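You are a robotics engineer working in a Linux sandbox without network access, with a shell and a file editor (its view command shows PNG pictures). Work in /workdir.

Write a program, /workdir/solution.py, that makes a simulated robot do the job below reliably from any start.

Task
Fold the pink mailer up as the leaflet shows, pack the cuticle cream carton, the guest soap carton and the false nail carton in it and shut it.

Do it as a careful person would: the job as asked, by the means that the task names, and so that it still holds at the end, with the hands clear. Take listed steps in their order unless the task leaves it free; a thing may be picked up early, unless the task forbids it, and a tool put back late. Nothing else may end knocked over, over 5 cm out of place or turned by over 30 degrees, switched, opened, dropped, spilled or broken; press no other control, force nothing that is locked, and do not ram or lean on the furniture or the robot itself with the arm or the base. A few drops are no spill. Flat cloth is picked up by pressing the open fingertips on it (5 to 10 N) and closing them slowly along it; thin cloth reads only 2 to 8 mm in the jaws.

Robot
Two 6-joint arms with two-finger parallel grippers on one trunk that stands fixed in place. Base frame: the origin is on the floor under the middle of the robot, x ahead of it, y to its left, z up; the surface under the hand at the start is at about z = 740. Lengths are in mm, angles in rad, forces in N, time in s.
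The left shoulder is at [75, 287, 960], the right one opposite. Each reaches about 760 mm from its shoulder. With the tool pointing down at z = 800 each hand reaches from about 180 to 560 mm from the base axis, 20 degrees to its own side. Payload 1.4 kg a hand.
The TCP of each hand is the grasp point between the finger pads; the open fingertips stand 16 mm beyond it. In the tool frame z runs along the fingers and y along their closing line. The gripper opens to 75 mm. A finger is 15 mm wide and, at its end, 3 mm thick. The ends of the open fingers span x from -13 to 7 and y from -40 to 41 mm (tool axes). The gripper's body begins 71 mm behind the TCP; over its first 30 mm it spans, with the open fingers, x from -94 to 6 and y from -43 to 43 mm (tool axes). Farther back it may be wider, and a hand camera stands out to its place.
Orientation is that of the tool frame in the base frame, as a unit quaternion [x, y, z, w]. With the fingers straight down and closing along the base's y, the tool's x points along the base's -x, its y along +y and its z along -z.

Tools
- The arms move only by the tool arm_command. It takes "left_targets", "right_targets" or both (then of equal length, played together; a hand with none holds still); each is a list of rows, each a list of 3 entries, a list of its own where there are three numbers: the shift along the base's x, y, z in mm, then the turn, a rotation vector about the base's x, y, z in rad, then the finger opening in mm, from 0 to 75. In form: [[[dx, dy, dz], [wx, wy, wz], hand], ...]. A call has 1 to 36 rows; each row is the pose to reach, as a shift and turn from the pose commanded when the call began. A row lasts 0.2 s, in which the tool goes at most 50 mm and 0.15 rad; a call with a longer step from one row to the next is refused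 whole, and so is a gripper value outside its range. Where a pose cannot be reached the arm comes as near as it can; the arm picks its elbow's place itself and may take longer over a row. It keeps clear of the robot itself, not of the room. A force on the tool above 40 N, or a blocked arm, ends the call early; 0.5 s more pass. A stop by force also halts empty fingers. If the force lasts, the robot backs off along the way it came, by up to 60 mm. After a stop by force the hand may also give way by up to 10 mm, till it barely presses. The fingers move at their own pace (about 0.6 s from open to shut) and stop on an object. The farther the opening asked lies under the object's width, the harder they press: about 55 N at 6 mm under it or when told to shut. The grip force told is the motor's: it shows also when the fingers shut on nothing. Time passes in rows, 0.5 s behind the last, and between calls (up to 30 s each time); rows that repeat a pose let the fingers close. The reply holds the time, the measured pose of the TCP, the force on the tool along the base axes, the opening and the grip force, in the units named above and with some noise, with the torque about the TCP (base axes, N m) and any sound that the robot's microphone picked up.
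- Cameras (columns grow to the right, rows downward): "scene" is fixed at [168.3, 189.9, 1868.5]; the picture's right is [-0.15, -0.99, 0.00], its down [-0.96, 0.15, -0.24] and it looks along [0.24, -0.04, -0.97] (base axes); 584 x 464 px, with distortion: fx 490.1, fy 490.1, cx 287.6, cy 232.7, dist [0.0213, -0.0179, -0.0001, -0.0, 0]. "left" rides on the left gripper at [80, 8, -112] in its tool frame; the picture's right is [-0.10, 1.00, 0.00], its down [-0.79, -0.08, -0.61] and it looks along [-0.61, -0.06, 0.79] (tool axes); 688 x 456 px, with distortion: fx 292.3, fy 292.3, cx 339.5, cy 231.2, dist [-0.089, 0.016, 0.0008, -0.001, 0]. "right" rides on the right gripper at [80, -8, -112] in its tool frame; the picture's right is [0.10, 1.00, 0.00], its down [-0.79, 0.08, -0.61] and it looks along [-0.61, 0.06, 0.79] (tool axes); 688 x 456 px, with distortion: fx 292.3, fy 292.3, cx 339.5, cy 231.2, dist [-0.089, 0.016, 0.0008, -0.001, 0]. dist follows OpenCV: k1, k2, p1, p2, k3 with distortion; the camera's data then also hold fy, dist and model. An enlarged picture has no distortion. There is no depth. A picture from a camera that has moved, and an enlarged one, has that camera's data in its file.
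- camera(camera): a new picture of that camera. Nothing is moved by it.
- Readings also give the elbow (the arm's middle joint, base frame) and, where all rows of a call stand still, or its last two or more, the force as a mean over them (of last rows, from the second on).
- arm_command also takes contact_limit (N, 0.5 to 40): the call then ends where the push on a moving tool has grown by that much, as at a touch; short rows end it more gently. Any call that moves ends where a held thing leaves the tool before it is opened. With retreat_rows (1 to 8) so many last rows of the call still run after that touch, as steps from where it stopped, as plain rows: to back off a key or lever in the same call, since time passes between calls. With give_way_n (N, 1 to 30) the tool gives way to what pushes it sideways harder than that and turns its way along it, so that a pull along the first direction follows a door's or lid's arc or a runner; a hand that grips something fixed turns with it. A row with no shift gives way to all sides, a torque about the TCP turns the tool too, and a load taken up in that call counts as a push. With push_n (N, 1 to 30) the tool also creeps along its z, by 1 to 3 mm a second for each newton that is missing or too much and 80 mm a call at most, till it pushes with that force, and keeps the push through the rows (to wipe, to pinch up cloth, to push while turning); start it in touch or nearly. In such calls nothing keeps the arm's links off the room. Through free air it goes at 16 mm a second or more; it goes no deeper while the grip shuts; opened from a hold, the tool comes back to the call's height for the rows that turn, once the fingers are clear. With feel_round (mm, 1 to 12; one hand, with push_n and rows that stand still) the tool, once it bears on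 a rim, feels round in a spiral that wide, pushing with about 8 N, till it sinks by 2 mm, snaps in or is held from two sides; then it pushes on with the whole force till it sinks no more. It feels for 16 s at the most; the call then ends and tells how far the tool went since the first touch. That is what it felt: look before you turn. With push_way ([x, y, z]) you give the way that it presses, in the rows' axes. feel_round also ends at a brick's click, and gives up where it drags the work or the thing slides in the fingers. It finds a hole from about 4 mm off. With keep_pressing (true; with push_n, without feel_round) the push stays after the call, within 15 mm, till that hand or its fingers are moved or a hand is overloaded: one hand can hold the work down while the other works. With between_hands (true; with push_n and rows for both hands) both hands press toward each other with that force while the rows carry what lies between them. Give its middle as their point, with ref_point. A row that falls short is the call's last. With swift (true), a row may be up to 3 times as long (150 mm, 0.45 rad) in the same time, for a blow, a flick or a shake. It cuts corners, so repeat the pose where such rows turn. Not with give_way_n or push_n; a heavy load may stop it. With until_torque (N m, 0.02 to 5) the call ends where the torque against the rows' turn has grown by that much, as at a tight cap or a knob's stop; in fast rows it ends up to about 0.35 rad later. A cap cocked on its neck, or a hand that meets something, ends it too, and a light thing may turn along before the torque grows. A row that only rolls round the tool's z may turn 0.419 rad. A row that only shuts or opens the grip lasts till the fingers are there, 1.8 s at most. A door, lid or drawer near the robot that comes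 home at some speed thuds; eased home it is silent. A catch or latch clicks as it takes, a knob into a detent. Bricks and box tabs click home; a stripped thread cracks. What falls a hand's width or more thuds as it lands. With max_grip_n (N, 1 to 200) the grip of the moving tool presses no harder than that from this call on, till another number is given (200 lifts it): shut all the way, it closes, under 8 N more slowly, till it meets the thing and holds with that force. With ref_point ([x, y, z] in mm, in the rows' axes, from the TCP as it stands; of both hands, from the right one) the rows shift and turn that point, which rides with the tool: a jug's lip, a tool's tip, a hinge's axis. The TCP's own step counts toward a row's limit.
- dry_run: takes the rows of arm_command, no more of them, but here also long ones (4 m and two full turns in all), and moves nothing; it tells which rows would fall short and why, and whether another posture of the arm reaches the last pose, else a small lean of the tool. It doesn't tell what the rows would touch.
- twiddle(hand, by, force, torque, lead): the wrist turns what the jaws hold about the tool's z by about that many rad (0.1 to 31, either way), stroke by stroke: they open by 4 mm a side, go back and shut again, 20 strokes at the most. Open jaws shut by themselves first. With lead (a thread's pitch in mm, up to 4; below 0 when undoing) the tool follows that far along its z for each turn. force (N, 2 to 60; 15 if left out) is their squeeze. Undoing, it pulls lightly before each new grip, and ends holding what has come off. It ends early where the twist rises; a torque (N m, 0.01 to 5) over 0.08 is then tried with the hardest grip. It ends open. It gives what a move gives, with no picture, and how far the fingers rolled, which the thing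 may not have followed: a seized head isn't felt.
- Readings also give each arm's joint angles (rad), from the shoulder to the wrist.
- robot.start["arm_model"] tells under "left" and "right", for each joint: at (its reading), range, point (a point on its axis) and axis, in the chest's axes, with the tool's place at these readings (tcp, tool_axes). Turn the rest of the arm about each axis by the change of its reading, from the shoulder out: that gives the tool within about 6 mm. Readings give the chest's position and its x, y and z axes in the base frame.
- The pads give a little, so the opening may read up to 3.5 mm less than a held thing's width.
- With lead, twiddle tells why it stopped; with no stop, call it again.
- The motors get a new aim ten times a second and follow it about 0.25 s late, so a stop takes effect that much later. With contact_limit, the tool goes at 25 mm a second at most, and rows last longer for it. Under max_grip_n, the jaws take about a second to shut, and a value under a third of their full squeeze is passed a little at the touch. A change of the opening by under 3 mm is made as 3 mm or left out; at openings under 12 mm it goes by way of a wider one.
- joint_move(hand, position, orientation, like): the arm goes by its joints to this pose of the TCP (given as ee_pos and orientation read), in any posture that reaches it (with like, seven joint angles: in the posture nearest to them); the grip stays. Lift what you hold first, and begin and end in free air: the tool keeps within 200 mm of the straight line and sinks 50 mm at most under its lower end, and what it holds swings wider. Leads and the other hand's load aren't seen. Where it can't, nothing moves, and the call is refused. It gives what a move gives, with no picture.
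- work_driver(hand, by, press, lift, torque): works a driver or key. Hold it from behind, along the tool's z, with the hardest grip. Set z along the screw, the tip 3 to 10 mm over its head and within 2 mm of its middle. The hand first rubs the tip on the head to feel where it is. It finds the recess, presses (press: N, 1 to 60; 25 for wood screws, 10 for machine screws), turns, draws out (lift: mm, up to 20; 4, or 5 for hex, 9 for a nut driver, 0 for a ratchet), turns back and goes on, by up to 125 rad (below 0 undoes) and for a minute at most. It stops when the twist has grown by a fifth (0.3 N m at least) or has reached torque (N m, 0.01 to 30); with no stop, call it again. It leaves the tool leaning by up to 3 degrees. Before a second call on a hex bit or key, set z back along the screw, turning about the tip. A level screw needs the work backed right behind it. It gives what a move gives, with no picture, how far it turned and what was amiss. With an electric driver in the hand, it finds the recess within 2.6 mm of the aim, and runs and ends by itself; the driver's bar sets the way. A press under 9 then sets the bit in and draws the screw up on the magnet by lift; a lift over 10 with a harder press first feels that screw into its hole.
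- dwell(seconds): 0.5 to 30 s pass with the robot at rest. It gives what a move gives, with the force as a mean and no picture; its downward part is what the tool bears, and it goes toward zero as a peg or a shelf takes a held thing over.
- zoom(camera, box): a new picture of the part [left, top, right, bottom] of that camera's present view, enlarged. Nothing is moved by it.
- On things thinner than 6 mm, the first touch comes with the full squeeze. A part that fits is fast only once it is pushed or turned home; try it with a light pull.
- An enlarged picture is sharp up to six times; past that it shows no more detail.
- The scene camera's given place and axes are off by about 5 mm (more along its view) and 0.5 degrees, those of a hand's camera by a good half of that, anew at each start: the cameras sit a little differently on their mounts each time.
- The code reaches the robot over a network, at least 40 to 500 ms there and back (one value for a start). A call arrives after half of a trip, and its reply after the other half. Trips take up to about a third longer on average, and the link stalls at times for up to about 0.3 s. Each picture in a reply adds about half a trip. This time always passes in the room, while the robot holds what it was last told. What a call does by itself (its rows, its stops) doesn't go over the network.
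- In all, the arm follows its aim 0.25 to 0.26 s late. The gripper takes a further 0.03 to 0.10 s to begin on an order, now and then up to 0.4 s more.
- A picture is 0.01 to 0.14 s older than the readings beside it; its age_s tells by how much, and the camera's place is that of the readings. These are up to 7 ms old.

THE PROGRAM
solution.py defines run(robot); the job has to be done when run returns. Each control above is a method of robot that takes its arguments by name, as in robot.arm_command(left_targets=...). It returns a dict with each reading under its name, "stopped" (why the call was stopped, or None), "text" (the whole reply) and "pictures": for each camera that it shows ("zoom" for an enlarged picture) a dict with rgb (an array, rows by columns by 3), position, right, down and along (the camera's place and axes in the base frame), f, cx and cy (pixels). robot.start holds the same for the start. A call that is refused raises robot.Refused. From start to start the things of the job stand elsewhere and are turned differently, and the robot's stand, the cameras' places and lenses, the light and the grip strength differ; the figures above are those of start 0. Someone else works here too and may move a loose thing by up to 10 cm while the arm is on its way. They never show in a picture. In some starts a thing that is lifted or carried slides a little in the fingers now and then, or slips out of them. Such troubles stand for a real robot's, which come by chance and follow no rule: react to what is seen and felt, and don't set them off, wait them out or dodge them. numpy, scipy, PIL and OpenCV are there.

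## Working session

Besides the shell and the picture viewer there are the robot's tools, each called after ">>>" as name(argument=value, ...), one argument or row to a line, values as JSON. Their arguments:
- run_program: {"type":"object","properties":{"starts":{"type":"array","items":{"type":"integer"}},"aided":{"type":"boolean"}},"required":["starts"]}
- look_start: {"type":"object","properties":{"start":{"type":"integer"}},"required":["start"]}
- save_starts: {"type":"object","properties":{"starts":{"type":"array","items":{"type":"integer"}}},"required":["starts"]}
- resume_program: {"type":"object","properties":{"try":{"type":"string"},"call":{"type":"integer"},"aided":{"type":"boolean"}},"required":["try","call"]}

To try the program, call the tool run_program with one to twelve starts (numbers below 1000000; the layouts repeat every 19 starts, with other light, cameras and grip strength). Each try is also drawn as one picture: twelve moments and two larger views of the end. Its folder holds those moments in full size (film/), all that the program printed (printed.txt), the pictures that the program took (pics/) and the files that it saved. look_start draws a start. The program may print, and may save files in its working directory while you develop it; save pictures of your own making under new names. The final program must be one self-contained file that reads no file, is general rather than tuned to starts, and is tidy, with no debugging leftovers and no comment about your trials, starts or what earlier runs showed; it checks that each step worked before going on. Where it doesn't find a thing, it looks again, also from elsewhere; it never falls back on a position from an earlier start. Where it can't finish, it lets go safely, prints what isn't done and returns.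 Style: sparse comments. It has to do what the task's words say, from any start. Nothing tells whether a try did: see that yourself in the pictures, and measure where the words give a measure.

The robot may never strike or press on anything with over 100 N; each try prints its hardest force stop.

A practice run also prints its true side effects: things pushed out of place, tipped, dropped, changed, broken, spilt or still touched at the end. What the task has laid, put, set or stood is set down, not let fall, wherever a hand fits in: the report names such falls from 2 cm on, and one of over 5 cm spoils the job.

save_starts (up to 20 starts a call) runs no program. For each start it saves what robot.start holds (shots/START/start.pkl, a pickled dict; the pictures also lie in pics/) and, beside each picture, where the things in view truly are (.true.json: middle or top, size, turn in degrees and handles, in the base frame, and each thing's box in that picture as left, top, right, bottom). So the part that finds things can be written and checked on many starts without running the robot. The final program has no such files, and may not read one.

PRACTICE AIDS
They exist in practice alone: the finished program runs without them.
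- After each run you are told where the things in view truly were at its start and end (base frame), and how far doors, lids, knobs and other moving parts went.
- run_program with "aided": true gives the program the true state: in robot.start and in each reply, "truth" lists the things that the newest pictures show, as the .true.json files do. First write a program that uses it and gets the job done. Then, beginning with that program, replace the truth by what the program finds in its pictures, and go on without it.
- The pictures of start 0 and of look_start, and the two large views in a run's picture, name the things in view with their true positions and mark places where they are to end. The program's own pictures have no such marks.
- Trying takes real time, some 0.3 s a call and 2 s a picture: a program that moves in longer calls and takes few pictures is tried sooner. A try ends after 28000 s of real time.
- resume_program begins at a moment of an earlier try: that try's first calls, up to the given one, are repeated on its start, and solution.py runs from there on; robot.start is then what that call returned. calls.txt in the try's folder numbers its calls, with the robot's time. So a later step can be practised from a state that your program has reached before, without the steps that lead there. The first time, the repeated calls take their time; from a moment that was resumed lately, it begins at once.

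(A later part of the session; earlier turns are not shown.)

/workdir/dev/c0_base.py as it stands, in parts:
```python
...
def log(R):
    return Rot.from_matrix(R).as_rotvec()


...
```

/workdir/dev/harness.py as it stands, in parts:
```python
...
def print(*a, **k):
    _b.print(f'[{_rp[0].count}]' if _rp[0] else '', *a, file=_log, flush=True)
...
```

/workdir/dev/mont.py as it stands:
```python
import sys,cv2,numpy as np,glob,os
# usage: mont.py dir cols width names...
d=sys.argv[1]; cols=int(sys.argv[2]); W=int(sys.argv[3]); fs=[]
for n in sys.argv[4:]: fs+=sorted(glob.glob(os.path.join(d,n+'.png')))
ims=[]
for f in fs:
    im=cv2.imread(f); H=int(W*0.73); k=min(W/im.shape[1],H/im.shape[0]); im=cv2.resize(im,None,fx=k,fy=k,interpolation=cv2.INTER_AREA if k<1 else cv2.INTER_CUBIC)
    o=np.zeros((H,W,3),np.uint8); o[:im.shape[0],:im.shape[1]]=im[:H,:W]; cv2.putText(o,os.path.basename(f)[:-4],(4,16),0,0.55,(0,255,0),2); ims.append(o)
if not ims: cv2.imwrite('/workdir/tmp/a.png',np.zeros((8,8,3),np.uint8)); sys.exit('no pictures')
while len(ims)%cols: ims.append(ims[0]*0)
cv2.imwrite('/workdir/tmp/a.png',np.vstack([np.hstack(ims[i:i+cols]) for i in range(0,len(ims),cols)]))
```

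```bash
cd /workdir && cat dev/c2_blank.py dev/c3_world.py
```

```text
def _blank():
    """The panels as they lie flat: x runs toward the lid, y to the left."""
    def mirrored(half):
        return half + [(x, -y) for x, y in half[::-1]]

    out = [('floor', None, None, None, mirrored([(-51.5, 88.3), (51.5, 88.3)]), ()),
           ('front', 'floor', (-51.5, 0), (0, 1), mirrored([(-113.6, 85), (-51.5, 85)]), (3,)),
           ('back', 'floor', (51.5, 0), (0, -1), mirrored([(51.5, 85), (114.7, 85)]), ()),
           ('lid', 'back', (114.7, 0), (0, -1), mirrored([(114.7, 77), (214.2, 77)]), ()),
           ('flap', 'lid', (214.2, 0), (0, -1),
            mirrored([(214.2, 71.8), (250, 71.8), (257, 70), (263, 66), (268, 59), (270.5, 50)]),
            range(11))]
    ear = [(54.5, 85), (53.5, 127.5), (57.5, 131), (96, 131), (110.4, 105.7), (112, 85)]
    wing = [(117.5, 77), (119.5, 86), (123.5, 95), (132, 107.5), (144, 119), (159.5, 130),
            (187.5, 130), (207.5, 77)]
    for s, side in ((1, 'L'), (-1, 'R')):
        for name, parent, hinge, outline, free in (
                ('fear', 'front', 85, [(-x, y) for x, y in ear], range(5)),
                ('bear', 'back', 85, ear, range(5)),
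                ('wing', 'lid', 77, wing, range(7)),
                ('outer', 'floor', 88.3, [(-52.5, 88.3), (-52.5, 151.4), (52.5, 151.4), (52.5, 88.3)], (0, 2)),
                ('top', 'outer' + side, 151.4, [(-48.6, 151.4), (-48.6, 158), (48.6, 158), (48.6, 151.4)], (0, 2)),
                ('inner', 'top' + side, 158, [(-48.5, 158), (-45.3, 218.4), (45.3, 218.4), (48.5, 158)], range(3))):
            out.append((name + side, parent, (0, s * hinge), (s, 0), [(x, s * y) for x, y in outline], free))
    return out


class Blank:
    """The mailer as stiff panels on hinges."""

    def __init__(self):
        panels = _blank()
        self.names = [p[0] for p in panels]
        self.index = {n: i for i, n in enumerate(self.names)}
        self.parent = [self.index.get(p[1]) for p in panels]
        self.pivot = np.array([[*(p[2] or (0, 0)), 0] for p in panels], float)
        self.axis = np.array([[*(p[3] or (0, 0)), 0] for p in panels], float)
        self.outline = [np.array(p[4], float) for p in panels]
        self.chain = np.zeros((len(panels), len(panels)), bool)
        self.borders = []
        points = []
        for i, poly in enumerate(self.outline):
            j = i
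            while j:
                self.chain[i, j] = True
                j = self.parent[j]
            step = np.roll(poly, -1, 0) - poly
            normal = step[:, ::-1] * (1, -1) / np.linalg.norm(step, axis=1)[:, None]
            normal *= np.sign(((poly - poly.mean(0)) * normal).sum(1))[:, None]
            self.borders.append((normal, (poly * normal).sum(1)))
            for k in panels[i][5]:
                n = max(1, round(np.linalg.norm(step[k]) / 5))
                for t in (np.arange(n) + 0.5) / n:
                    p = poly[k] + t * step[k]
                    notch = self.names[i] == 'front' and abs(p[1]) < 15
                    tab = self.names[i].startswith('inner') and abs(p[0]) < 12
                    if not notch and not tab:
                        points.append((i, *p, 0, *normal[k], 0))
        for s in (1, -1):
            for x in (-6, 0, 6):
                points += [(0, x, s * 78.7, 0, 0, s, 0), (0, x, s * 84, 0, 0, -s, 0)]
            points += [(0, 10.5, s * 81.3, 0, -1, 0, 0), (0, -10.5, s * 81.3, 0, 1, 0, 0)]
        points = np.array(points, float)
        self.owner, self.points, self.outward = points[:, 0].astype(int), points[:, 1:4], points[:, 4:]

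    def frames(self, place, angles):
        """Rotation and shift of each panel from flat coordinates to the base frame."""
        turns = Rot.from_rotvec(self.axis * np.radians(angles)[:, None]).as_matrix()
        R = np.empty_like(turns)
        t = np.empty((len(turns), 3))
        R[0], t[0] = rz(place[2]), (place[0], place[1], TABLE + BOARD / 2)
        for i, j in enumerate(self.parent[1:], 1):
            R[i] = R[j] @ turns[i]
            t[i] = t[j] + (R[j] - R[i]) @ self.pivot[i]
        return R, t

    def hits(self, R, t, eye, points, grow=0.0):
        """For each panel and point, the share of the way from eye to point where the sight line crosses it."""
        out = np.full((len(R), len(points)), np.inf)
        for i, (normal, offset) in enumerate(self.borders):
            e, d = (eye - t[i]) @ R[i], (points - eye) @ R[i]
            k = -e[2] / np.where(abs(d[:, 2]) < 1e-9, 1e-9, d[:, 2])
            inside = ((e[:2] + k[:, None] * d[:, :2]) @ normal.T - offset).max(1) < grow
            out[i] = np.where(inside & (k > 0), k, np.inf)
        return out


BLANK = Blank()


class View:
    """A picture with its camera; R holds the picture's right, down and along as columns."""

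    def __init__(self, picture):
        self.rgb = np.asarray(picture['rgb'], np.float32)
        self.p = np.array(picture['position'], float)
        self.R = Rot.from_matrix(np.array([picture[k] for k in ('right', 'down', 'along')], float).T).as_matrix()
        self.f = np.array([picture['f'], picture.get('fy', picture['f'])], float)
        self.c = np.array([picture['cx'], picture['cy']], float)
        self.dist = np.array(picture.get('dist', np.zeros(5)), float)
        self.size = np.array(self.rgb.shape[1::-1])
        light = self.rgb.sum(2)
        bright = light > np.percentile(light, 40)
        tint = self.rgb[bright] / light[bright, None]
        grey = np.median(tint[tint[:, 0] - tint[:, 1] <= np.percentile(tint[:, 0] - tint[:, 1], 30)], axis=0)
        self.rgb = self.rgb / (3 * grey).astype(np.float32)
        self.light = self.rgb.mean(2)
        self.white = np.percentile(self.light, 85)
        self.red = self.rgb[..., 0] - self.rgb[..., 1]

    def project(self, points, p=None, R=None):
        q = (points - (self.p if p is None else p)) @ (self.R if R is None else R)
        x = q[..., :2] / np.maximum(q[..., 2:], 1e-3)
        r2 = np.minimum((x ** 2).sum(-1, keepdims=True), 3.0)
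        k1, k2, p1, p2, k3 = self.dist
        uv = x * (1 + r2 * (k1 + r2 * (k2 + r2 * k3)) + 2 * (x @ (p2, p1))[..., None]) + r2 * (p2, p1)
        return np.clip(uv * self.f + self.c, -5000, 5000)

    def inside(self, uv, border=2):
        return ((uv > border) & (uv < self.size - 1 - border)).all(-1)

    @staticmethod
    def sample(image, uv):
        uv = uv.astype(np.float32)
        return cv2.remap(image, uv[..., 0], uv[..., 1], cv2.INTER_LINEAR, borderMode=cv2.BORDER_REPLICATE)

    def rim(self, R, t):
        """The visible points of the cut edges, with their outward directions in the picture."""
        own = BLANK.owner
        points = np.einsum('nij,nj->ni', R[own], BLANK.points) + t[own]
        outward, normal = np.einsum('nij,nj->ni', R[own], BLANK.outward), R[own, :, 2]
        sight = self.p - points
        reach = np.linalg.norm(sight, axis=1)
        facing = (sight * normal).sum(1) / reach
        points = points + normal * (np.sign(facing) * BOARD / 2)[:, None]
        uv = self.project(points)
        along = self.project(points + np.cross(normal, outward)) - uv
        across = along[:, ::-1] * (1, -1) / (np.linalg.norm(along, axis=1)[:, None] + 1e-9)
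        across *= np.sign(((self.project(points + outward) - uv) * across).sum(1))[:, None]
        k = BLANK.hits(R, t, self.p, points - outward, 1.0)
        k[own, np.arange(len(own))] = np.inf
        seen = ((1 - k.min(0)) * reach < 1.0) & (abs(facing) > 0.12) & self.inside(uv, 3)
        seen &= (-sight @ self.R[:, 2] > 0.5 * reach) & (points[:, 2] > TABLE + 0.5)
        return own[seen], points[seen], uv[seen], across[seen]

    def edges(self, uv, across, span):
        """How far outward the nearest step from pink to not pink lies; nan where there is none."""
        s = np.arange(-span - 2, span + 2.01, 0.5)
        line = uv[:, None] + across[:, None] * s[:, None]
        side = across[:, None, ::-1] * (1, -1)
        red = sum(self.sample(self.red, line + d * side) for d in (-1.5, 0, 1.5)) / 3
        light = self.sample(self.light, line)
        fall = red[:, 2:-6] + red[:, 1:-7] - red[:, 6:-2] - red[:, 7:-1]
        inner, outer = red[:, :-8] / (light[:, :-8] + 5), red[:, 8:] / (light[:, 8:] + 5)
        peak = (fall >= np.roll(fall, 1, 1)) & (fall > np.roll(fall, -1, 1))
        peak &= (inner > 0.2) & (fall > 0.5 * red[:, :-8]) & (outer < 0.8 * inner)
        peak &= (light[:, 8:] > 0.5 * light[:, :-8]) & (light[:, :-8] > 0.25 * self.white) & self.inside(line[:, 4:-4])
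        peak[:, [0, -1]] = False
        s = s[4:-4]
        j = np.where(peak, abs(s), np.inf).argmin(1).clip(1, len(s) - 2)
        n = np.arange(len(j))
        a, b, c = fall[n, j - 1], fall[n, j], fall[n, j + 1]
        return np.where(peak[n, j], s[j] + 0.25 * (a - c) / np.minimum(a - 2 * b + c, -1e-6), np.nan)


class World:
    """What is known of the mailer and of the cameras' errors, as one Gaussian estimate."""

    def __init__(self, arms):
        self.arms = arms
        n = len(Arm.SPREAD)
        self.slots = {'place': slice(0, 3), 'angles': slice(3, 20), 'scene': slice(20, 26),
                      'left': slice(26, 26 + n), 'right': slice(26 + n, 26 + 2 * n)}
        self.x = np.zeros(26 + 2 * n)
        self.C = np.diag(np.r_[[1e3] * 3, [0] * 17, np.radians([0.5] * 3), [6] * 3, Arm.SPREAD, Arm.SPREAD] ** 2)
        self.place, self.angles = self.x[self.slots['place']], self.x[self.slots['angles']]
        for arm in (arms.left, arms.right):
            arm.error = self.x[self.slots[arm.name]]

    def frames(self):
        return BLANK.frames(self.place, self.angles)

    def point(self, x, y, z=0.0):
        """From the mailer's axes, z above the table, to the base frame."""
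        return vec(*self.place[:2], TABLE) + rz(self.place[2]) @ (x, y, z)

    def on(self, panel, x, y, z=0.0, **angles):
        """A point of a panel, given as it lies flat, with some hinges at other angles."""
        bent = self.angles.copy()
        for name, angle in angles.items():
            bent[BLANK.index[name]] = angle
        R, t = BLANK.frames(self.place, bent)
        return R[BLANK.index[panel]] @ (x, y, z) + t[BLANK.index[panel]]

    def hand(self, facing=0.0, ahead=0.0, left=0.0):
        return hand(self.place[2] + facing, ahead, left)

    def along(self, x, y, z=0.0):
        return rz(self.place[2]) @ (x, y, z)

    def expect(self, spread, **angles):
        for name, angle in angles.items():
            self.angles[BLANK.index[name]] = angle
        self.doubt(**dict.fromkeys(angles, spread))

    def doubt(self, mm=0.0, **angles):
        """Forgets what a push may have changed."""
        self.C[range(3), range(3)] += vec(mm, mm, mm / 2) ** 2
        for name, spread in angles.items():
            i = 3 + BLANK.index[name]
            self.C[i, i] += spread ** 2

    def view(self, camera, box=None):
        reply = self.arms.call('zoom', camera=camera, box=box) if box else self.arms.call('camera', camera=camera)
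        view = View(reply['pictures']['zoom' if box else camera])
        view.camera, view.told = camera, (view.p, view.R)
        self.aim(view)
        return view

    def aim(self, view, jitter=np.zeros(6)):
        """Puts the view's camera where it truly is; gives the twists of the errors behind that."""
        twists = np.zeros((len(self.x) + 6, 6))
        slot = self.slots[view.camera]
        if view.camera == 'scene':
            p, R = view.told[0] + self.x[slot][3:], rv(self.x[slot][:3]) @ view.told[1]
            about = p
        else:
            arm = getattr(self.arms, view.camera)
            p, R = arm.eye(*view.told)
            twists[slot], about = arm.twists(p, R), arm.p
        twists[-6:] = np.block([[np.eye(3), np.cross(about, np.eye(3))], [np.zeros((3, 3)), np.eye(3)]])
        if view.camera == 'scene':
            twists[slot] = twists[-6:]
        view.p, view.R = about + rv(jitter[:3]) @ (p - about) + jitter[3:], rv(jitter[:3]) @ R
        return twists

    def slopes(self, view, twists, R, t, own, points, across):
        """How far each edge point moves across its edge in the picture for each unknown."""
        uv = view.project(points)
        pull = np.stack([((view.project(points + step) - uv) * across).sum(1) for step in np.eye(3)], 1)
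        wrench = np.c_[np.cross(points, pull), pull]
        J = -wrench @ twists.T
        axes = np.radians(np.r_[[UP], np.einsum('nij,nj->ni', R, BLANK.axis)])
        pivots = np.r_[t[:1], np.einsum('nij,nj->ni', R, BLANK.pivot) + t]
        J[:, :2] = pull[:, :2]
        J[:, 2:20] = wrench @ np.c_[axes, np.cross(pivots, axes)].T
        J[:, 3:20] *= BLANK.chain[own]
        return J

    def fit(self, view):
        """Moves the estimate onto the edges seen; gives the share of the predicted edges that were found."""
        n = len(self.x)
        noise = np.r_[np.radians([0.12] * 3), [0.5] * 3] * (0.1 if view.camera == 'scene' else 1)
        prior, C0 = np.r_[self.x, np.zeros(6)], np.diag(np.r_[np.zeros(n), noise ** 2])
        C0[:n, :n] = self.C
        x, C = prior, C0
        for shrink in (1, 0.7, 0.45, 0.3, 0.2, 0.1, 0, 0):
            twists = self.aim(view, x[n:])
            R, t = self.frames()
            own, points, uv, across = view.rim(R, t)
            if len(own) < 12:
                break
            J = self.slopes(view, twists, R, t, own, points, across)
            reach = np.clip(3 * shrink * np.sqrt((J @ C0 * J).sum(1)), 3, 40)
            miss = view.edges(uv, across, reach.max())
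            found = abs(miss) < reach
            J, miss, scale = J[found], miss[found], reach[found] / 5
            target, left = miss + J @ (x - prior), miss
            for _ in range(4):
                weight = 1 / (1 + (left / scale) ** 2) / (1.5 * scale) ** 2
                C = np.linalg.solve(np.eye(n + 6) + C0 @ (J.T * weight) @ J, C0)
                step = C @ (J.T @ (weight * target))
                left = target - J @ step
            x = prior + step
            self.x[:] = x[:n]
        else:
            share = (abs(left) < 1.2).sum() / len(own)
            self.last = (share, len(own), np.median(abs(left)) if len(left) else 9, x[n:])
            if share > 0.3:
                self.C = (C + C.T)[:n, :n] / 2
                self.aim(view, x[n:])
                return share
        self.x[:] = prior[:n]
        self.aim(view)
        return 0.0

    def find_flat(self):
        """Looks for the flat blank anywhere on the table."""
        view, cell = self.view('scene'), 4.0
        x, y = np.meshgrid(np.arange(-200, 1100, cell), np.arange(-700, 1000, cell))
        uv = view.project(np.stack([x, y, np.full_like(x, TABLE)], -1))
        red, light = view.sample(view.red, uv), view.sample(view.light, uv)
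        pink = ((red > 0.2 * light) & (light > 0.4 * view.white) & view.inside(uv)).astype(np.float32)
        best = (0, None)
        for yaw in range(-180, 180, 3):
            shape = np.zeros((161, 161), np.float32)
            for poly in BLANK.outline:
                cv2.fillPoly(shape, [np.int32(poly @ rz(yaw)[:2, :2].T / cell + 80.5)], 1)
            shape = 2 * shape - cv2.dilate(shape, np.ones((11, 11)))
            _, score, _, (i, j) = cv2.minMaxLoc(cv2.matchTemplate(pink, shape, cv2.TM_CCORR))
            best = max(best, (score / (shape > 0).sum(), (x[j + 80, i + 80], y[j + 80, i + 80], yaw)))
        if best[0] < 0.4:
            return 0.0
        self.place[:] = best[1]
        self.C[:3], self.C[:, :3] = 0, 0
        self.doubt(15)
        return self.fit(view)
```

```bash
cd /workdir && cat dev/dbg.py dev/common.py dev/harness.py dev/mk.sh dev/lg.sh dev/pv.sh; cat tmp/chk.py
```

```text
import pickle, time
np.set_printoptions(precision=1, suppress=True, linewidth=200)
TRUTH = {}
PICS = []


def truth_of(reply):
    fresh = []
    for t in reply.get('truth') or []:
        if 'top' not in t:
            n = t['name'].replace('pink mailer ', '')
            TRUTH[n] = t
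            fresh.append(n)
    return fresh


SHORT = {'front wall': 'front', 'back wall': 'back', 'lid': 'lid', 'tuck flap': 'flap'}
for _s, _S in (('left', 'L'), ('right', 'R')):
    SHORT.update({_s + ' front ear': 'fear' + _S, _s + ' back ear': 'bear' + _S, _s + ' lid wing': 'wing' + _S,
                  _s + ' outer wall': 'outer' + _S, _s + ' wall top': 'top' + _S, _s + ' inner wall': 'inner' + _S})


def snap(w, cam, name, box=None):
    r = w.arms.call('zoom', camera=cam, box=box) if box else w.arms.call('camera', camera=cam)
    p = r['pictures']['zoom' if box else cam]
    fresh = truth_of(r)
    if name:
        cv2.imwrite(name + '.png', np.ascontiguousarray(p['rgb'][:, :, ::-1]))
    if cam == 'scene' and not box:
        w.scene = View(p)
    return fresh


def zoomat(w, P, rad, name=None):
    if not hasattr(w, 'scene'):
        snap(w, 'scene', None)
    u, v = w.scene.project(np.array(P, float))
    k = w.scene.f[0] * rad / np.linalg.norm(P - w.scene.p)
    return snap(w, 'scene', name, [int(max(0, u - k * 1.26)), int(max(0, v - k)), int(min(584, u + k * 1.26)), int(min(464, v + k))])


def angles(fresh):
    m = TRUTH.get('pink mailer', {})
    return f"{m.get('centre')} yaw {m.get('yaw', 0) + 90} tilt {m.get('tilt')} | " + ' '.join(
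        SHORT.get(n, n) + '=%.1f' % TRUTH[n]['now'] for n in sorted(fresh) if abs(TRUTH[n].get('now', 0)) >= 0.5)


def show(w, tag, *arms):
    for a in arms:
        n = a.now()
        loc = (n.tip - w.point(0, 0)) @ rz(w.place[2])
        print(tag, a.name[0], 'tip', loc, 'err', (n.tip - a.goal.tip) @ rz(w.place[2]), 'F', a.felt @ rz(w.place[2]), 'g', a.opening)


PARK = {'left': Pose((230, 600, 930), hand(60), 75), 'right': Pose((290, -420, 930), hand(-25), 75)}
def peek(w, arm, pose):
    w.arms.swing({arm: pose}); w.arms.move({arm: [pose]})
    s = w.fit(w.view(arm.name))
    if s < 0.45: print('peek', arm.name, 'share %.2f n %d mad %.2f' % w.last[:3])
    arm.goal = arm.now(); arm.let_rest()
def cal_left(w):
    c = w.point(0, 0)
    for d, h in (((30, 0, 200), (0, 0, 0)), ((30, 30, 110), (-50, 10, 0)), ((20, 0, 100), (40, 10, 0)), ((60, 0, 90), (0, 25, -25)), ((30, -60, 80), (-20, 10, 30)),
                 ((-30, 0, 70), (-80, 0, 20)), ((0, 60, 70), (70, 0, -20)), ((80, 0, 70), (-10, 20, 0))):
        peek(w, w.arms.left, Pose(c + d, hand(*h), 0))
def cal_right(w):
    c = w.point(0, 0); R = w.arms.right
    for d, h in (((20, -150, 150), (60, 15, 0)), ((20, -90, 100), (30, 20, 25)), ((0, -80, 100), (100, 28, -20)), ((20, -20, 90), (70, 42, 0)), ((0, -120, 70), (0, 5, 30)), ((20, -60, 80), (135, 15, -38))):
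        p = Pose(c + d, hand(*h), 0)
        if R.reaches(p): peek(w, R, p)
        else: print('no reach', d, h)
def unit(v): return v / np.linalg.norm(v)
def go(w, arm, pose, high=0):
    A = w.arms
    if high:
        A.move({arm: [arm.leaned(arm.goal.but(tip=(*arm.goal.tip[:2], max(arm.goal.tip[2], TABLE + high))))]})
        A.swing({arm: arm.leaned(pose.but(tip=(*pose.tip[:2], max(pose.tip[2], TABLE + high))))}); A.move({arm: [pose]})
    else: A.swing({arm: pose})
def overview(w):
    L = w.arms.left
    go(w, L, Pose(w.point(20, 0, 170), hand(0), 75)); old = w.place.copy(); w.find_flat(); s = w.fit(w.view('left')); print('   flat at', '%.2f' % s, w.place)
    L.goal = L.now()
def shift(w, to):
    A, L = w.arms, w.arms.left
    d = np.r_[np.subtract(to, w.place[:2]), 0]
    on = Pose(w.point(0, 0, BOARD), hand(0), 0)
    go(w, L, on.but(UP * 40)); A.press(L, on, 7); start = L.now().tip
    pull = L.goal.force + unit(d) * 3.5
    A.move({L: [L.goal.but(force=pull), L.goal.but(tip=start + d, force=pull)]}, 10); A.insist(L, unit(d))
    A.release(L, UP * 50)
def turn(w, by):
    A, L = w.arms, w.arms.left
    s = np.sign(by); c = w.point(50, -70); p = w.point(s * (46 + 6), 200); R = w.hand(by * -0.5)
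    n = w.along(-s, 0)
    on = Pose(p - n * 10, R, 0)
    go(w, L, on.but(UP * 40)); h = A.press(L, on, 3)
    path = [L.goal.but(tip=c + rz(a) @ (p - c) + UP * h, R=rz(a) @ R, force=rz(a) @ n * 2.5 - UP * 2.5) for a in np.linspace(0, by, 8)]
    A.move({L: path}, 8); show(w, 'turned', L)
    A.release(L, UP * 50 - rz(by) @ n * 8)
def tell(w, name=None, rad=230):
    f = zoomat(w, w.point(30, 0, 40), rad, name)
    print('   TRUE', angles(f))
def see(w, arm, name=None):
    r = w.arms.call('camera', camera=arm); f = truth_of(r)
    if name: cv2.imwrite(name + '.png', np.ascontiguousarray(r['pictures'][arm]['rgb'][:, :, ::-1]))
    print('   TRUE', angles(f))
def prepare(w, A, L, R, site=(345, 260, -15)):
    A.swing({L: PARK['left'], R: PARK['right']})
    w.find_flat(); cal_left(w)
    for _ in range(3):
        if abs(w.place[2] - site[2]) > 2: turn(w, site[2] - w.place[2]); overview(w)
    for _ in range(3):
        if np.linalg.norm(w.place[:2] - site[:2]) > 6: shift(w, site[:2]); overview(w)
    go(w, L, PARK['left']); cal_right(w)
import pickle as _pk, os as _os, builtins as _b
class Counted:
    def __init__(s, robot, start, count):
        s._r, s.Refused, s.start, s.count = robot, robot.Refused, start, count
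    def __getattr__(s, name):
        def call(**kw):
            r = getattr(s._r, name)(**kw); s.count += 1
            return r
        return call
_log = open('log.txt', 'w'); _rp = [None]
def print(*a, **k):
    _b.print(f'[{_rp[0].count}]' if _rp[0] else '', *a, file=_log, flush=True)
def _save(w, name):
    arms = {a.name: {k: vars(v) if k == 'goal' else v for k, v in vars(a).items() if k not in ('chain', 'error')} for a in (w.arms.left, w.arms.right)}
    _pk.dump(dict(count=_rp[0].count, start=dict(_rp[0].start), x=w.x, C=w.C, arms=arms, truth=TRUTH, memo=getattr(w, 'memo', {})), open(name + '.ck', 'wb'))
def _load(ck, robot):
    _rp[0] = Counted(robot, ck['start'], ck['count'])
    w = World(Arms(_rp[0])); w.x[:] = ck['x']; w.C = ck['C']; TRUTH.update(ck['truth']); w.memo = ck['memo']
    for a in (w.arms.left, w.arms.right):
        vars(a).update(ck['arms'][a.name]); a.goal = Pose(**a.goal)
    return w
def run(robot):
    stages = list(STAGES)
    if RESUME:
        w = _load(_pk.load(open(f'/workdir/runs/{RESUME[0]}/{RESUME[1]}.ck', 'rb')), robot)
        stages = stages[[f.__name__ for f in stages].index(RESUME[1]):]
    else:
        _rp[0] = Counted(robot, robot.start, 0); w = World(Arms(_rp[0])); w.memo = {}
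    for f in stages:
        _save(w, f.__name__); print('==', f.__name__)
        if f.__name__ == STOP: return
        f(w, w.arms, w.arms.left, w.arms.right)
    _save(w, 'end')
#!/bin/bash
# mk.sh exp [run stage [stop]]
cd /workdir; cat dev/c[0-9]_*.py dev/dbg.py dev/common.py dev/ops.py dev/$1.py dev/harness.py > solution.py
if [ -n "$2" ] && [ "$2" != - ]; then r=$(basename $(ls -d runs/$2* | head -1)); [ -e runs/$r/$3.ck ] || cp runs/$r/end.ck runs/$r/$3.ck
 echo "RESUME=('$r','$3')" >> solution.py; python3 -c "import pickle;print('$r',pickle.load(open('runs/$r/$3.ck','rb'))['count'])"; else echo "RESUME=()" >> solution.py; fi
echo "STOP='$4'" >> solution.py
python3 -m py_compile solution.py
#!/bin/bash
# lg.sh [from_call]: log of the newest run; TRUE/SYNC lines show only what changed
d=$(ls -dt /workdir/runs/*/ | head -1); echo $d
python3 - "$d" "${1:-0}" <<'P'
import sys,re
last={};pose=None
for l in open(sys.argv[1]+'log.txt'):
    m=re.match(r'\[(\d+)\]',l); c=int(m[1]) if m else 0; l=re.sub(r' +',' ',l.rstrip())
    if '|' in l and ('TRUE' in l or 'SYNC' in l):
        a,b=l.split('|'); p=a.split(' ',2)[2]; out=[]
        for k,v in re.findall(r'(\S+)=(\S+)',b):
            if abs(float(v)-last.get(k,0))>=0.8: out.append(f'{k}={float(v):.0f}'); last[k]=float(v)
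        l=f'[{c}]   '+(p.replace('.0','') if p!=pose else '')+' '.join(out); pose=p
        if l.endswith('   '): continue
    if l.endswith('[]'): l=l[:-2]
    if c>=int(sys.argv[2]) and len(l)>7: print(l[:220])
P
tail -3 $d/printed.txt 2>/dev/null | cut -c1-200
#!/bin/bash
# pv.sh from_call cols width globs: log + montage of newest run
cd /workdir; dev/lg.sh $1; shift; python3 dev/mont.py $(ls -dt runs/*/ | head -1) "$@"
# offline reach check: chk.py eN [site] [first stage]
import sys
exec(open('tmp/load.py').read())
for _f in ('dev/common.py','dev/ops.py',f'dev/{sys.argv[1]}.py'): exec(compile(open(_f).read(),_f,'exec'))
exec(open('tmp/clear.py').read())
NEAR={};BAD={}
def _move(self, paths, speed=35, **o):
    for arm, path in paths.items():
        at=arm.goal
        for p in path:
            n=int(np.linalg.norm(p.tip-at.tip)/12)+1
            for i in range(n):
                m=at.toward(p,(i+1)/n)
                for k,d in clearance(W,arm,m,A.right if arm is A.left else A.left).items():
                    if d<6 and d<NEAR.get((arm.name[0],*k),(99,))[0]: NEAR[arm.name[0],*k]=(d,((m.tip-W.point(0,0))@rz(W.place[2])).round())
            at=p
            q=arm.joints(p); s=arm.chain.slack(q)
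            lim=arm.chain.limits.copy(); lim[2,1]-=0.22; m=np.minimum(q-lim[:,0],lim[:,1]-q); k=(arm.name[0],speed<30)
            if m.min()<min(0.1 if speed<30 else 0.03,BAD.get(k,(9,))[0]): BAD[k]=(m.min(),m.argmin()+1,((p.tip-W.point(0,0))@rz(W.place[2])).round())
        arm.goal=path[-1]; arm.q=arm.joints(arm.goal); arm.felt=UP*10
    return True
Arms.land=lambda s,a,p,n:(_move(s,{a:[p.but(force=-UP*n)]}),0)[1]; Arms.move=_move; Arms.track=lambda s,a,p,*x,**k:_move(s,{a:p}); Arms.settle=lambda *a,**k:None
A=Arms(Fake(0)); W=World(A); W.place[:]=eval(sys.argv[2]); A.left.goal=Pose(W.point(-27,85,34),W.hand(0,18),9) if len(sys.argv)>4 else PARK['left']; A.left.q=A.left.joints(A.left.goal); A.right.goal=PARK['right']; W.memo={}
sound=sync=show=see=tell=lambda *a,**k:None
Arms.reply={"text":""}
import json
for _t in json.load(open('shots/0/pics/000_scene.true.json'))['things']:
    if 'centre' in _t: TRUTH[_t['name']]=_t
snap=lambda *a:0; Arms.call=lambda *a,**k:0
names=[f.__name__ for f in STAGES]
_a,_,_b=sys.argv[3].partition(':')
for f in STAGES[names.index(_a):names.index(_b)+1 if _b else None]:
    print('==',f.__name__)
    true=lambda n:{'back':{'back1':34,'back2':68}.get(f.__name__,88),'front':18 if f.__name__=='front' else 88,'outerL':40,'outerR':40,'topL':18,'topR':18,'innerL':20,'innerR':20,'fearR':88,'bearR':88,'lid':-17,'flap':60,'fearL':88,'bearL':88}.get(n,0)
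    for k,v in globals().get('STATE',{}).get(f.__name__,{}).items(): W.angles[BLANK.index[k]]=v
    f(W,A,A.left,A.right)
    for k,v in BAD.items(): print('  !!',k[0],'slow' if k[1] else 'fast','slack %.2f j%d at %s'%v)
    BAD.clear()
    if NEAR: print('  near:','; '.join(f"{'/'.join(k)} {d:.0f} at {p}".replace('.','') for k,(d,p) in NEAR.items() if not (k[1]=='finger' and k[2] in globals().get('TOUCH',{}).get(f.__name__,'')))); NEAR.clear()
```

```bash
cd /workdir && dev/mk.sh e29 078 seat_right regrab
```

```text
078_start0 551
```

>>> resume_program(
  try="078_start0",
  call=551,
  aided=true,
)

```text
start 0: the program crashed; ended at 952 s after 87 calls; force stops 0; side effects: none; picture: runs/079_start0/film.png
truly, at the start (base frame, mm): pink mailer middle [381.0, 204.0, 741.0], turned -89.0 degrees; cuticle cream carton middle [433.0, -132.0, 753.0], turned 134.0 degrees; pink mailer top [385.0, 204.0, 743.0], turned -89.0 degrees; guest soap carton middle [389.0, -173.0, 752.0], turned 134.0 degrees; false nail carton middle [344.0, -216.0, 752.0], turned 134.0 degrees; gift tray middle [389.0, -173.0, 746.0], turned 134.0 degrees; pink mailer right front ear middle [301.0, 95.0, 741.0], turned to -0.0 degrees (shut 90.0, open 0.0); pink mailer right inner wall middle [384.0, 15.0, 741.0], turned to -0.0 degrees (shut 90.0, open 0.0); pink mailer front wall middle [299.0, 202.0, 741.0], turned to 0.0 degrees (shut 90.0, open 0.0); pink mailer right outer wall middle [383.0, 84.0, 741.0], turned to -0.0 degrees (shut 90.0, open 0.0); pink mailer right wall top middle [383.0, 49.0, 741.0], turned to -0.0 degrees (shut 90.0, open 0.0); pink mailer right back ear middle [464.0, 97.0, 741.0], turned to 0.0 degrees (shut 90.0, open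 0.0); pink mailer left front ear middle [298.0, 310.0, 741.0], turned to -0.0 degrees (shut 90.0, open 0.0); pink mailer back wall middle [464.0, 205.0, 741.0], turned to -0.0 degrees (shut 90.0, open 0.0); pink mailer left outer wall middle [379.0, 324.0, 741.0], turned to -0.0 degrees (shut 90.0, open 0.0); pink mailer left wall top middle [379.0, 358.0, 741.0], turned to -0.0 degrees (shut 90.0, open 0.0)
truly, at the end (base frame, mm): pink mailer middle [348.0, 318.0, 741.0], turned -179.0 degrees; cuticle cream carton middle [376.0, 140.0, 749.0], turned -107.0 degrees; pink mailer top [348.0, 314.0, 743.0], turned -179.0 degrees; guest soap carton middle [426.0, -154.0, 752.0], turned 134.0 degrees; false nail carton middle [345.0, -215.0, 752.0], turned 133.0 degrees; pink mailer right lid wing middle [249.0, 268.0, 854.0], turned to 1.5 degrees (shut 90.0, open 0.0); pink mailer right wall top middle [221.0, 314.0, 794.0], turned to 53.2 degrees (shut 90.0, open 0.0); pink mailer right inner wall middle [251.0, 315.0, 804.0], turned to 63.0 degrees (shut 90.0, open 0.0); pink mailer right back ear middle [263.0, 287.0, 771.0], turned to 89.4 degrees (shut 90.0, open 0.0); pink mailer front wall middle [346.0, 370.0, 773.0], turned to 88.8 degrees (shut 90.0, open 0.0); pink mailer right outer wall middle [239.0, 315.0, 766.0], turned to 51.2 degrees (shut 90.0, open 0.0); pink mailer lid middle [349.0, 270.0, 854.0], turned to 1.4 degrees (shut 90.0, open 0.0); pink mailer tuck flap middle [349.0, 273.0, 932.0], turned to -1.3 degrees (shut 90.0, open 0.0); pink mailer right front ear middle [262.0, 345.0, 772.0], turned to 89.4 degrees (shut 90.0, open 0.0); pink mailer left wall top middle [433.0, 320.0, 804.0], turned to 93.5 degrees (shut 90.0, open 0.0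); pink mailer left front ear middle [432.0, 349.0, 772.0], turned to 89.4 degrees (shut 90.0, open 0.0)
truly, parts that move: pink mailer right front ear turns from 90 (shut) to 0 (open) degrees: -0 at the start, -40.5 to 164.2 on the way, 89.4 at the end; pink mailer right inner wall turns from 90 (shut) to 0 (open) degrees: -0 at the start, -0 to 109.9 on the way, 63 at the end; pink mailer front wall turns from 90 (shut) to 0 (open) degrees: 0 at the start, 0 to 91.2 on the way, 88.8 at the end; pink mailer right outer wall turns from 90 (shut) to 0 (open) degrees: -0 at the start, -0 to 90.4 on the way, 51.2 at the end; pink mailer right wall top turns from 90 (shut) to 0 (open) degrees: -0 at the start, -4 to 99.4 on the way, 53.2 at the end; pink mailer right back ear turns from 90 (shut) to 0 (open) degrees: 0 at the start, -42.5 to 169.3 on the way, 89.4 at the end; pink mailer left front ear turns from 90 (shut) to 0 (open) degrees: -0 at the start, -0 to 89.8 on the way, 89.4 at the end; pink mailer back wall turns from 90 (shut) to 0 (open) degrees: -0 at the start, -0 to 91.2 on the way, 91.2 at the end
Traceback (most recent call last):
  File "solution.py", line 1132, in run
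    f(w, w.arms, w.arms.left, w.arms.right)
    ~^^^^^^^^^^^^^^^^^^^^^^^^^^^^^^^^^^^^^^
  File "solution.py", line 1077, in pack2
    def pack2(w, A, L, R): pack(w, R, 'guest soap carton', -4, -38)
                           ~~~~^^^^^^^^^^^^^^^^^^^^^^^^^^^^^^^^^^^^
  File "solution.py", line 954, in pack
    go(w, R, R.leaned(q.but(w.along(-30, -130, 100)))); A.move({R: [R.leaned(q.but(w.along(-30, 0, 90))), q.but(UP * 72)]}, 15); A.settle(R); see(w, 'right', 'k2' + name[0])
                                                        ~~~~~~^^^^^^^^^^^^^^^^^^^^^^^^^^^^^^^^^^^^^^^^^^^^^^^^^^^^^^^^^^^^^^^^^
  File "solution.py", line 256, in move
    raise Failed(f'the {arm.name} hand cannot reach {pose.tip.round()}')
<run_path>.Failed: the right hand cannot reach [339. 289. 821.]
```

```bash
cd /workdir && dev/lg.sh 551; ls runs/079_start0
```

```text
/workdir/runs/079_start0/
[551] == seat_right
[555] low r tip [-10.2 -77.1 13.2] err [1.8 2.9 0.2] F [1.4 3.1 2.9] g 28.9
[556] pinch r tip [-11.1 -84.5 13.1] err [0.9 0.5 0.1] F [5. 5.9 3.8] g 8.7
[557]   [355, 235, 741] yaw 16 tilt 0 front=89 fearL=90 innerL=86 wingL=1 outerL=90 topL=95 bearR=90 fearR=90 innerR=110 wingR=1 outerR=90 topR=70
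[559]   [355, 235, 742] yaw 16 tilt 0 innerR=109
[573] top r tip [ -5.2 -86.7 63.6] err [-1.5 -0. -1.4] F [3.5 4.1 8.9] g 0.0
[574]   [355, 235, 741] yaw 16 tilt 0 innerR=108
[575] top r tip [ -4.9 -87.7 63.6] err [-1.3 -1. 0.6] F [-0.4 1.1 19.9] g 0.0
[580]   [355, 235, 742] yaw 16 tilt 0 back=90 lid=-1
[580] == to_pack
[586]   [345, 149, 755] yaw -16 tilt 0 innerR=106
[587] set l tip [-31.1 82.7 30.5] err [-5.8 -1.5 -2.4] F [-1.5 0.2 27. ] g 9.1
[589]   [341, 150, 741] yaw -16 tilt 0 topL=94
[590] == pack1
[601] gripped r tip [ 167.6 -246.1 9.9] err [ 1.5 -0.4 -0.6] F [ 0.5 -0.3 0.1] g 25.1
[607]   [368, 292, 744] yaw -63 tilt 3 innerR=105
[612] placed r tip [-4.3 -0.1 10.2] err [-0.3 -0.1 0.9] F [-0.5 -1.4 0.5] g 25.1
[614]   [374, 305, 741] yaw -59 tilt 0 back=91 lid=1 innerR=63 outerR=52 topR=53 flap=-1
[620] pushed r tip [19. -0.9 5.8] err [ 1.7 -1.7 -4. ] F [ 0.8 1.4 -1.3] g 0.0
[624]   [374, 305, 741] yaw -60 tilt 0 
[624] cuticle cream carton [143.9 -80.8 9. ] -47.0
[624] == pack2
[635] gripped r tip [ 420. -204.1 13.9] err [-1.5 21.9 3.3] F [-3.2 -4.1 26. ] g 6.8
  File "solution.py", line 256, in move
    raise Failed(f'the {arm.name} hand cannot reach {pose.tip.round()}')
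<run_path>.Failed: the right hand cannot reach [339. 289. 821.]
calls.txt
carried.png
film
film.png
k0c.png
k0g.png
k1c.png
k1g.png
k2c.png
k3c.png
k4c.png
log.txt
pack1.ck
pack2.ck
pics
printed.txt
r70.png
r91.png
r92.png
seat_right.ck
solution.py
to_pack.ck
y.png
```

```bash
cd /workdir && python3 dev/mont.py runs/079_start0 3 520 r70.png r92.png y.png carried.png k0c.png k1c.png k2c.png k3c.png k4c.png
```

```text
no pictures
```

View /workdir/tmp/a.png

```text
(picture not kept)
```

```bash
cd /workdir && cat dev/mont.py; python3 dev/mont.py runs/079_start0/ 3 520 r70 r92 y carried k0c k1c k2c k3c k4c
```

```text
import sys,cv2,numpy as np,glob,os
# usage: mont.py dir cols width names...
d=sys.argv[1]; cols=int(sys.argv[2]); W=int(sys.argv[3]); fs=[]
for n in sys.argv[4:]: fs+=sorted(glob.glob(os.path.join(d,n+'.png')))
ims=[]
for f in fs:
    im=cv2.imread(f); H=int(W*0.73); k=min(W/im.shape[1],H/im.shape[0]); im=cv2.resize(im,None,fx=k,fy=k,interpolation=cv2.INTER_AREA if k<1 else cv2.INTER_CUBIC)
    o=np.zeros((H,W,3),np.uint8); o[:im.shape[0],:im.shape[1]]=im[:H,:W]; cv2.putText(o,os.path.basename(f)[:-4],(4,16),0,0.55,(0,255,0),2); ims.append(o)
if not ims: cv2.imwrite('/workdir/tmp/a.png',np.zeros((8,8,3),np.uint8)); sys.exit('no pictures')
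while len(ims)%cols: ims.append(ims[0]*0)
cv2.imwrite('/workdir/tmp/a.png',np.vstack([np.hstack(ims[i:i+cols]) for i in range(0,len(ims),cols)]))
```

View /workdir/tmp/a.png

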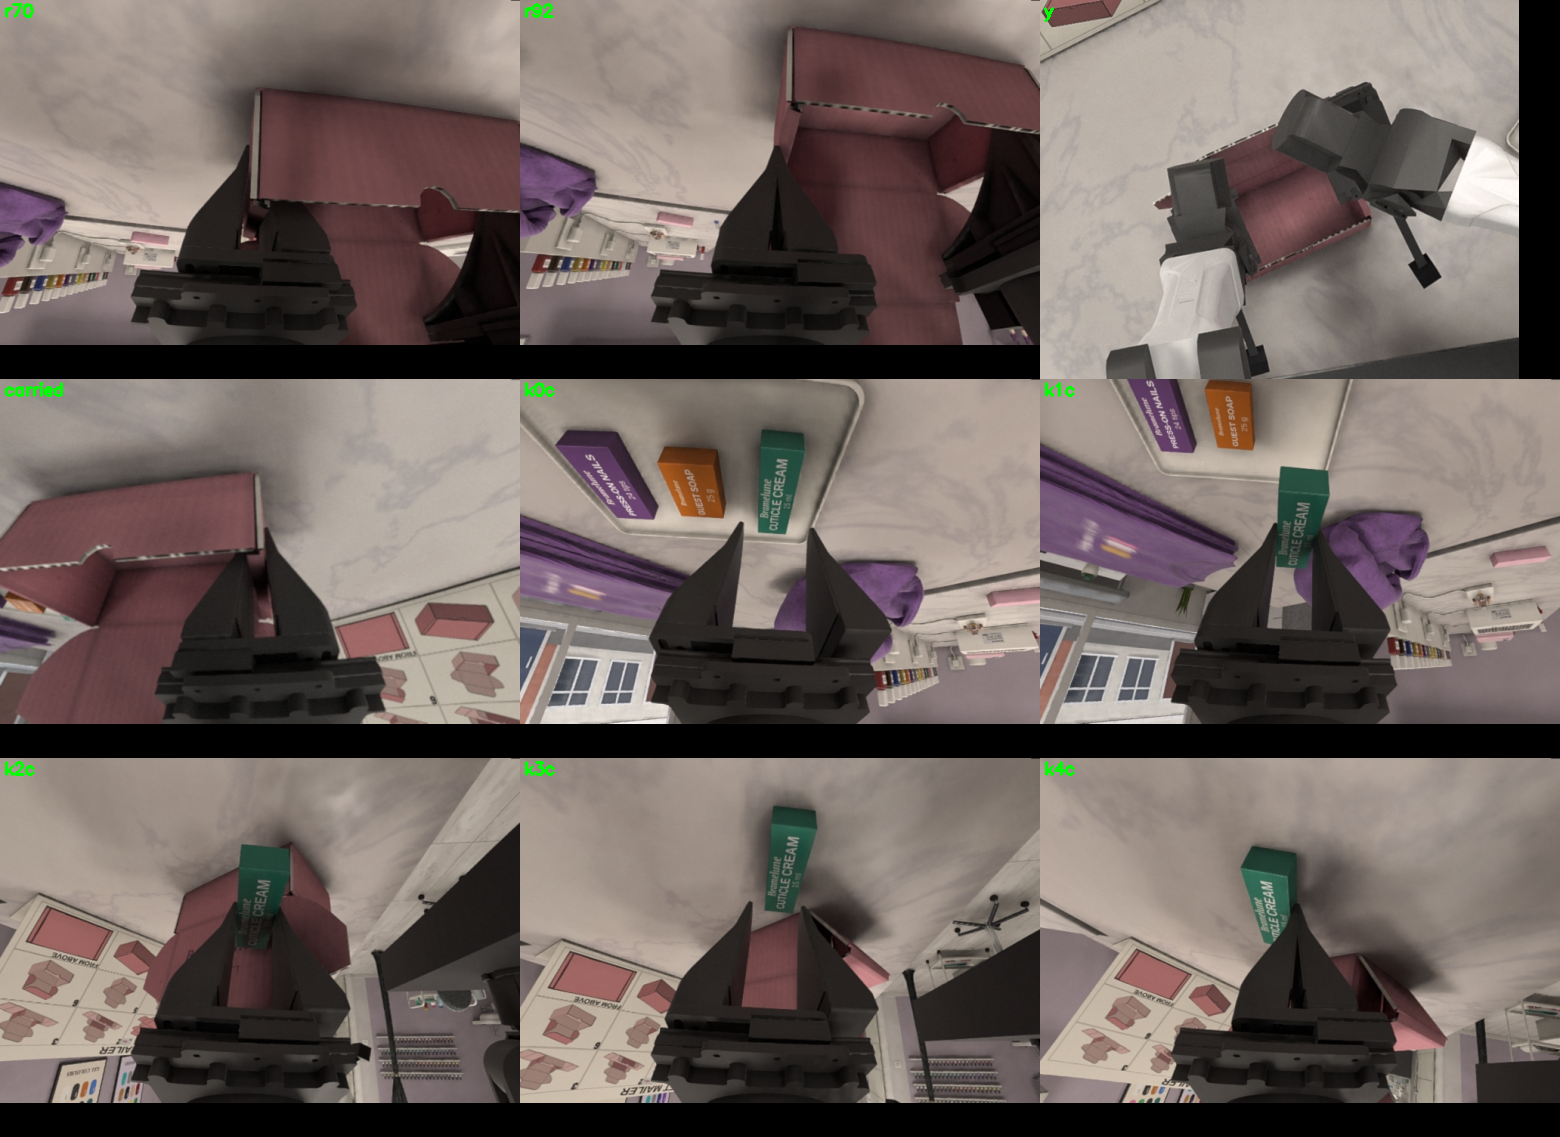

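```bash
cd /workdir && python3 - <<'P'
import cv2,numpy as np
o=[]
for r,n in (('079','r70'),('079','r91'),('079','r92'),('078','r70'),('078','r91'),('078','r92')):
    im=cv2.imread(f'runs/{r}_start0/{n}.png')
    if im is None: im=np.zeros((456,688,3),np.uint8)
    c=im[100:280,260:440]; c=cv2.resize(c,None,fx=2.8,fy=2.8,interpolation=cv2.INTER_CUBIC); c=np.clip(c*1.6,0,255).astype(np.uint8); cv2.putText(c,r+n,(4,16),0,0.55,(0,255,0),2); o.append(c)
cv2.imwrite('tmp/a.png',np.vstack([np.hstack(o[:3]),np.hstack(o[3:])]))
P
python3 - <<'P'
import re
for r in ('076','077','078'):
    print(r)
    for l in open(f'/workdir/runs/{r}_start0/log.txt'):
        if re.search(r'\] (low|pinch|top|SOUND|push)',l) or ('TRUE' in l and 'topL' in l and 390<int(re.match(r'\[(\d+)',l)[1])<435):
            l=re.sub(r' +',' ',l.rstrip())
            if '|' in l: l=l[:6]+' '.join(x for x in l.split('|')[1].split() if re.match('(top|inner|outer|fear|bear)L|front|back',x))
            print('  ',l[:150])
P
cat tmp/clear.py
```

```text
076
   [403] low l tip [-19.7 78. 15.9] err [-1.7 -4. -0.1] F [-0.4 0.4 3. ] g 25.8
   [403] SOUND left joints allow a turn about the tool's z of: [1.571, -2.618]
   [404] back=90.9 front=91.2 fearL=89.4 innerL=74.6 outerL=88.9 topL=87.7
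   [405] pinch l tip [-20. 85.2 16.4] err [-2. 0.2 0.4] F [1.9 0.8 3.5] g 8.7
   [405] SOUND left joints allow a turn about the tool's z of: [1.571, -2.618]
   [406] back=90.9 front=91.2 fearL=89.5 innerL=110.3 outerL=90.0 topL=69.8
   [407] SOUND left joints allow a turn about the tool's z of: [1.571, -2.618]
   [407] SOUND heard: click
   [408] back=90.9 front=91.2 fearL=89.5 innerL=99.8 outerL=89.9 topL=80.5
   [409] SOUND left joints allow a turn about the tool's z of: [1.571, -2.618]
   [410] back=90.9 front=91.2 fearL=89.5 innerL=98.3 outerL=90.0 topL=82.1
   [411] SOUND left joints allow a turn about the tool's z of: [1.571, -2.618]
   [412] back=90.9 front=88.6 fearL=89.4 innerL=97.0 outerL=89.6 topL=82.3
   [413] SOUND left joints allow a turn about the tool's z of: [1.571, -2.618]
   [414] back=90.9 front=88.6 fearL=89.4 innerL=97.0 outerL=89.6 topL=82.3
   [423] top l tip [-9.7 81.6 68. ] err [-1.7 -0.9 -0.7] F [-2.4 -0.7 1.6] g 0.0
   [423] SOUND left joints allow a turn about the tool's z of: [1.571, -2.618]
   [424] back=90.0 front=88.7 fearL=89.4 innerL=97.0 outerL=89.6 topL=82.3
   [425] top l tip [-10. 82.6 67. ] err [-2. 0.1 0.2] F [ 0.3 0.5 21. ] g 0.0
   [425] SOUND left joints allow a turn about the tool's z of: [1.571, -2.618]
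   [426] back=90.0 front=88.7 fearL=89.4 innerL=84.4 outerL=89.6 topL=94.9
   [427] SOUND left joints allow a turn about the tool's z of: [1.571, -2.618]
   [428] back=89.6 front=88.7 fearL=89.4 innerL=84.6 outerL=89.6 topL=94.8
   [430] back=89.6 front=88.7 fearL=89.4 innerL=84.6 outerL=89.6 topL=94.8
077
   [403] low l tip [-19.7 78.1 16.1] err [-1.7 -3.9 0.1] F [-0.5 0.5 2.9] g 25.8
   [404] pinch l tip [-19.8 84. 16.3] err [-1.8 -1. 0.3] F [1.6 1.2 7.1] g 8.7
   [405] back=90.9 front=91.2 fearL=89.5 innerL=110.6 outerL=90.0 topL=69.5
   [407] back=90.9 front=91.2 fearL=89.5 innerL=109.2 outerL=90.0 topL=70.9
   [414] back=90.9 front=84.8 fearL=89.5 innerL=107.6 outerL=89.9 topL=72.5
   [421] back=90.9 front=84.8 fearL=89.5 innerL=108.0 outerL=89.9 topL=72.1
   [430] front=84.8 bearL=89.5 fearL=89.5 innerL=107.6 outerL=89.9 topL=72.6
078
   [403] low l tip [-19.7 78.1 16.1] err [-1.7 -3.9 0.1] F [-0.5 0.5 2.9] g 25.8
   [404] pinch l tip [-19.8 84. 16.3] err [-1.8 -1. 0.3] F [1.6 1.2 7.1] g 8.7
   [405] back=90.9 front=91.2 fearL=89.5 innerL=110.6 outerL=90.0 topL=69.5
   [407] back=90.9 front=91.2 fearL=89.5 innerL=109.2 outerL=90.0 topL=70.9
   [417] top l tip [-7.8 84.9 68.8] err [-2. 0.2 -0.3] F [ 0.4 -0.6 1. ] g 0.0
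   [418] back=89.5 front=88.6 fearL=89.4 innerL=98.4 outerL=89.6 topL=80.8
   [419] top l tip [-7.8 85.1 67.7] err [-2. 0.4 0.6] F [ 0.6 0.9 18.5] g 0.0
   [420] back=89.5 front=88.7 fearL=89.4 innerL=84.6 outerL=89.6 topL=94.8
   [431] back=89.5 front=88.7 fearL=89.5 innerL=85.8 outerL=89.7 topL=94.6
   [552] low r tip [-11. -75.7 20.8] err [1. 6.3 4.8] F [-0.8 0.4 2.9] g 25.8
   [553] pinch r tip [-10.5 -79.2 19.7] err [1.5 5.8 3.7] F [-4.3 -4.1 1.1] g 19.0
   [569] top r tip [ -0.9 -83.4 64.1] err [-1.2 0.3 -2.2] F [ 0.1 3.3 15. ] g 0.0
   [571] top r tip [ -1.6 -84.1 63.1] err [-2. -0.4 -1.2] F [-2.2 0.9 22.3] g 0.0
def _box(x,y,z,step=6):
    g=np.stack(np.meshgrid(*[np.linspace(a,b,max(2,int(abs(b-a)/step)+1)) for a,b in (x,y,z)]),-1).reshape(-1,3)
    return g[((g==g.min(0))|(g==g.max(0))).any(1)]
def hand_points(grip,side):
    P={}
    f=[]
    for d in np.arange(0,72,4.):
        x0=6-np.interp(d,(0,17,35,53,62),(10,27,42,69,98)); t=np.interp(d,(0,62),(3,28))
        for s in (1,-1):
            for x in np.linspace(x0,6,6): f+=[(x,s*(grip/2+t),18-d),(x,s*grip/2,18-d)]
    P['finger']=np.array(f)
    P['rail']=_box((-94,6),(-52,52),(-101,-71))
    P['motor']=np.array([(-44+33*np.cos(a),33*np.sin(a),z) for a in np.arange(0,6.3,0.3) for z in range(-210,-100,8)])
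    P['cam']=np.r_[_box((58,104),(side*8-22,side*8+22),(-140,-96)),_box((-10,60),(-15,15),(-150,-125))]
    return P
def clearance(w,arm,pose,other=None):
    R,t=w.frames(); out={}
    H={k:pose.tcp+v@pose.R.T for k,v in hand_points(pose.grip,1 if arm.name=='left' else -1).items()}
    for k,P in H.items():
        if k!='finger': out[k,'table']=P[:,2].min()-TABLE
        else: out['flare','table']=P[len(P)//4:,2].min()-TABLE
        out[k,'BODY']=np.maximum(P[:,0]-168,np.maximum(P[:,2]-865,abs(P[:,1])-260)).min()
        for i,(n,o) in enumerate(BLANK.borders):
            q=(P-t[i])@R[i]; d=np.hypot(np.maximum((q[:,:2]@n.T-o).max(1),0),q[:,2])-1.4
            out[k,BLANK.names[i]]=d.min()
        if other is not None:
            from scipy.spatial import cKDTree
            O=np.concatenate([other.goal.tcp+v@other.goal.R.T for v in hand_points(other.goal.grip,1 if other.name=='left' else -1).values()])
            out[k,'HAND']=cKDTree(O).query(P)[0].min()-10
    return out
```

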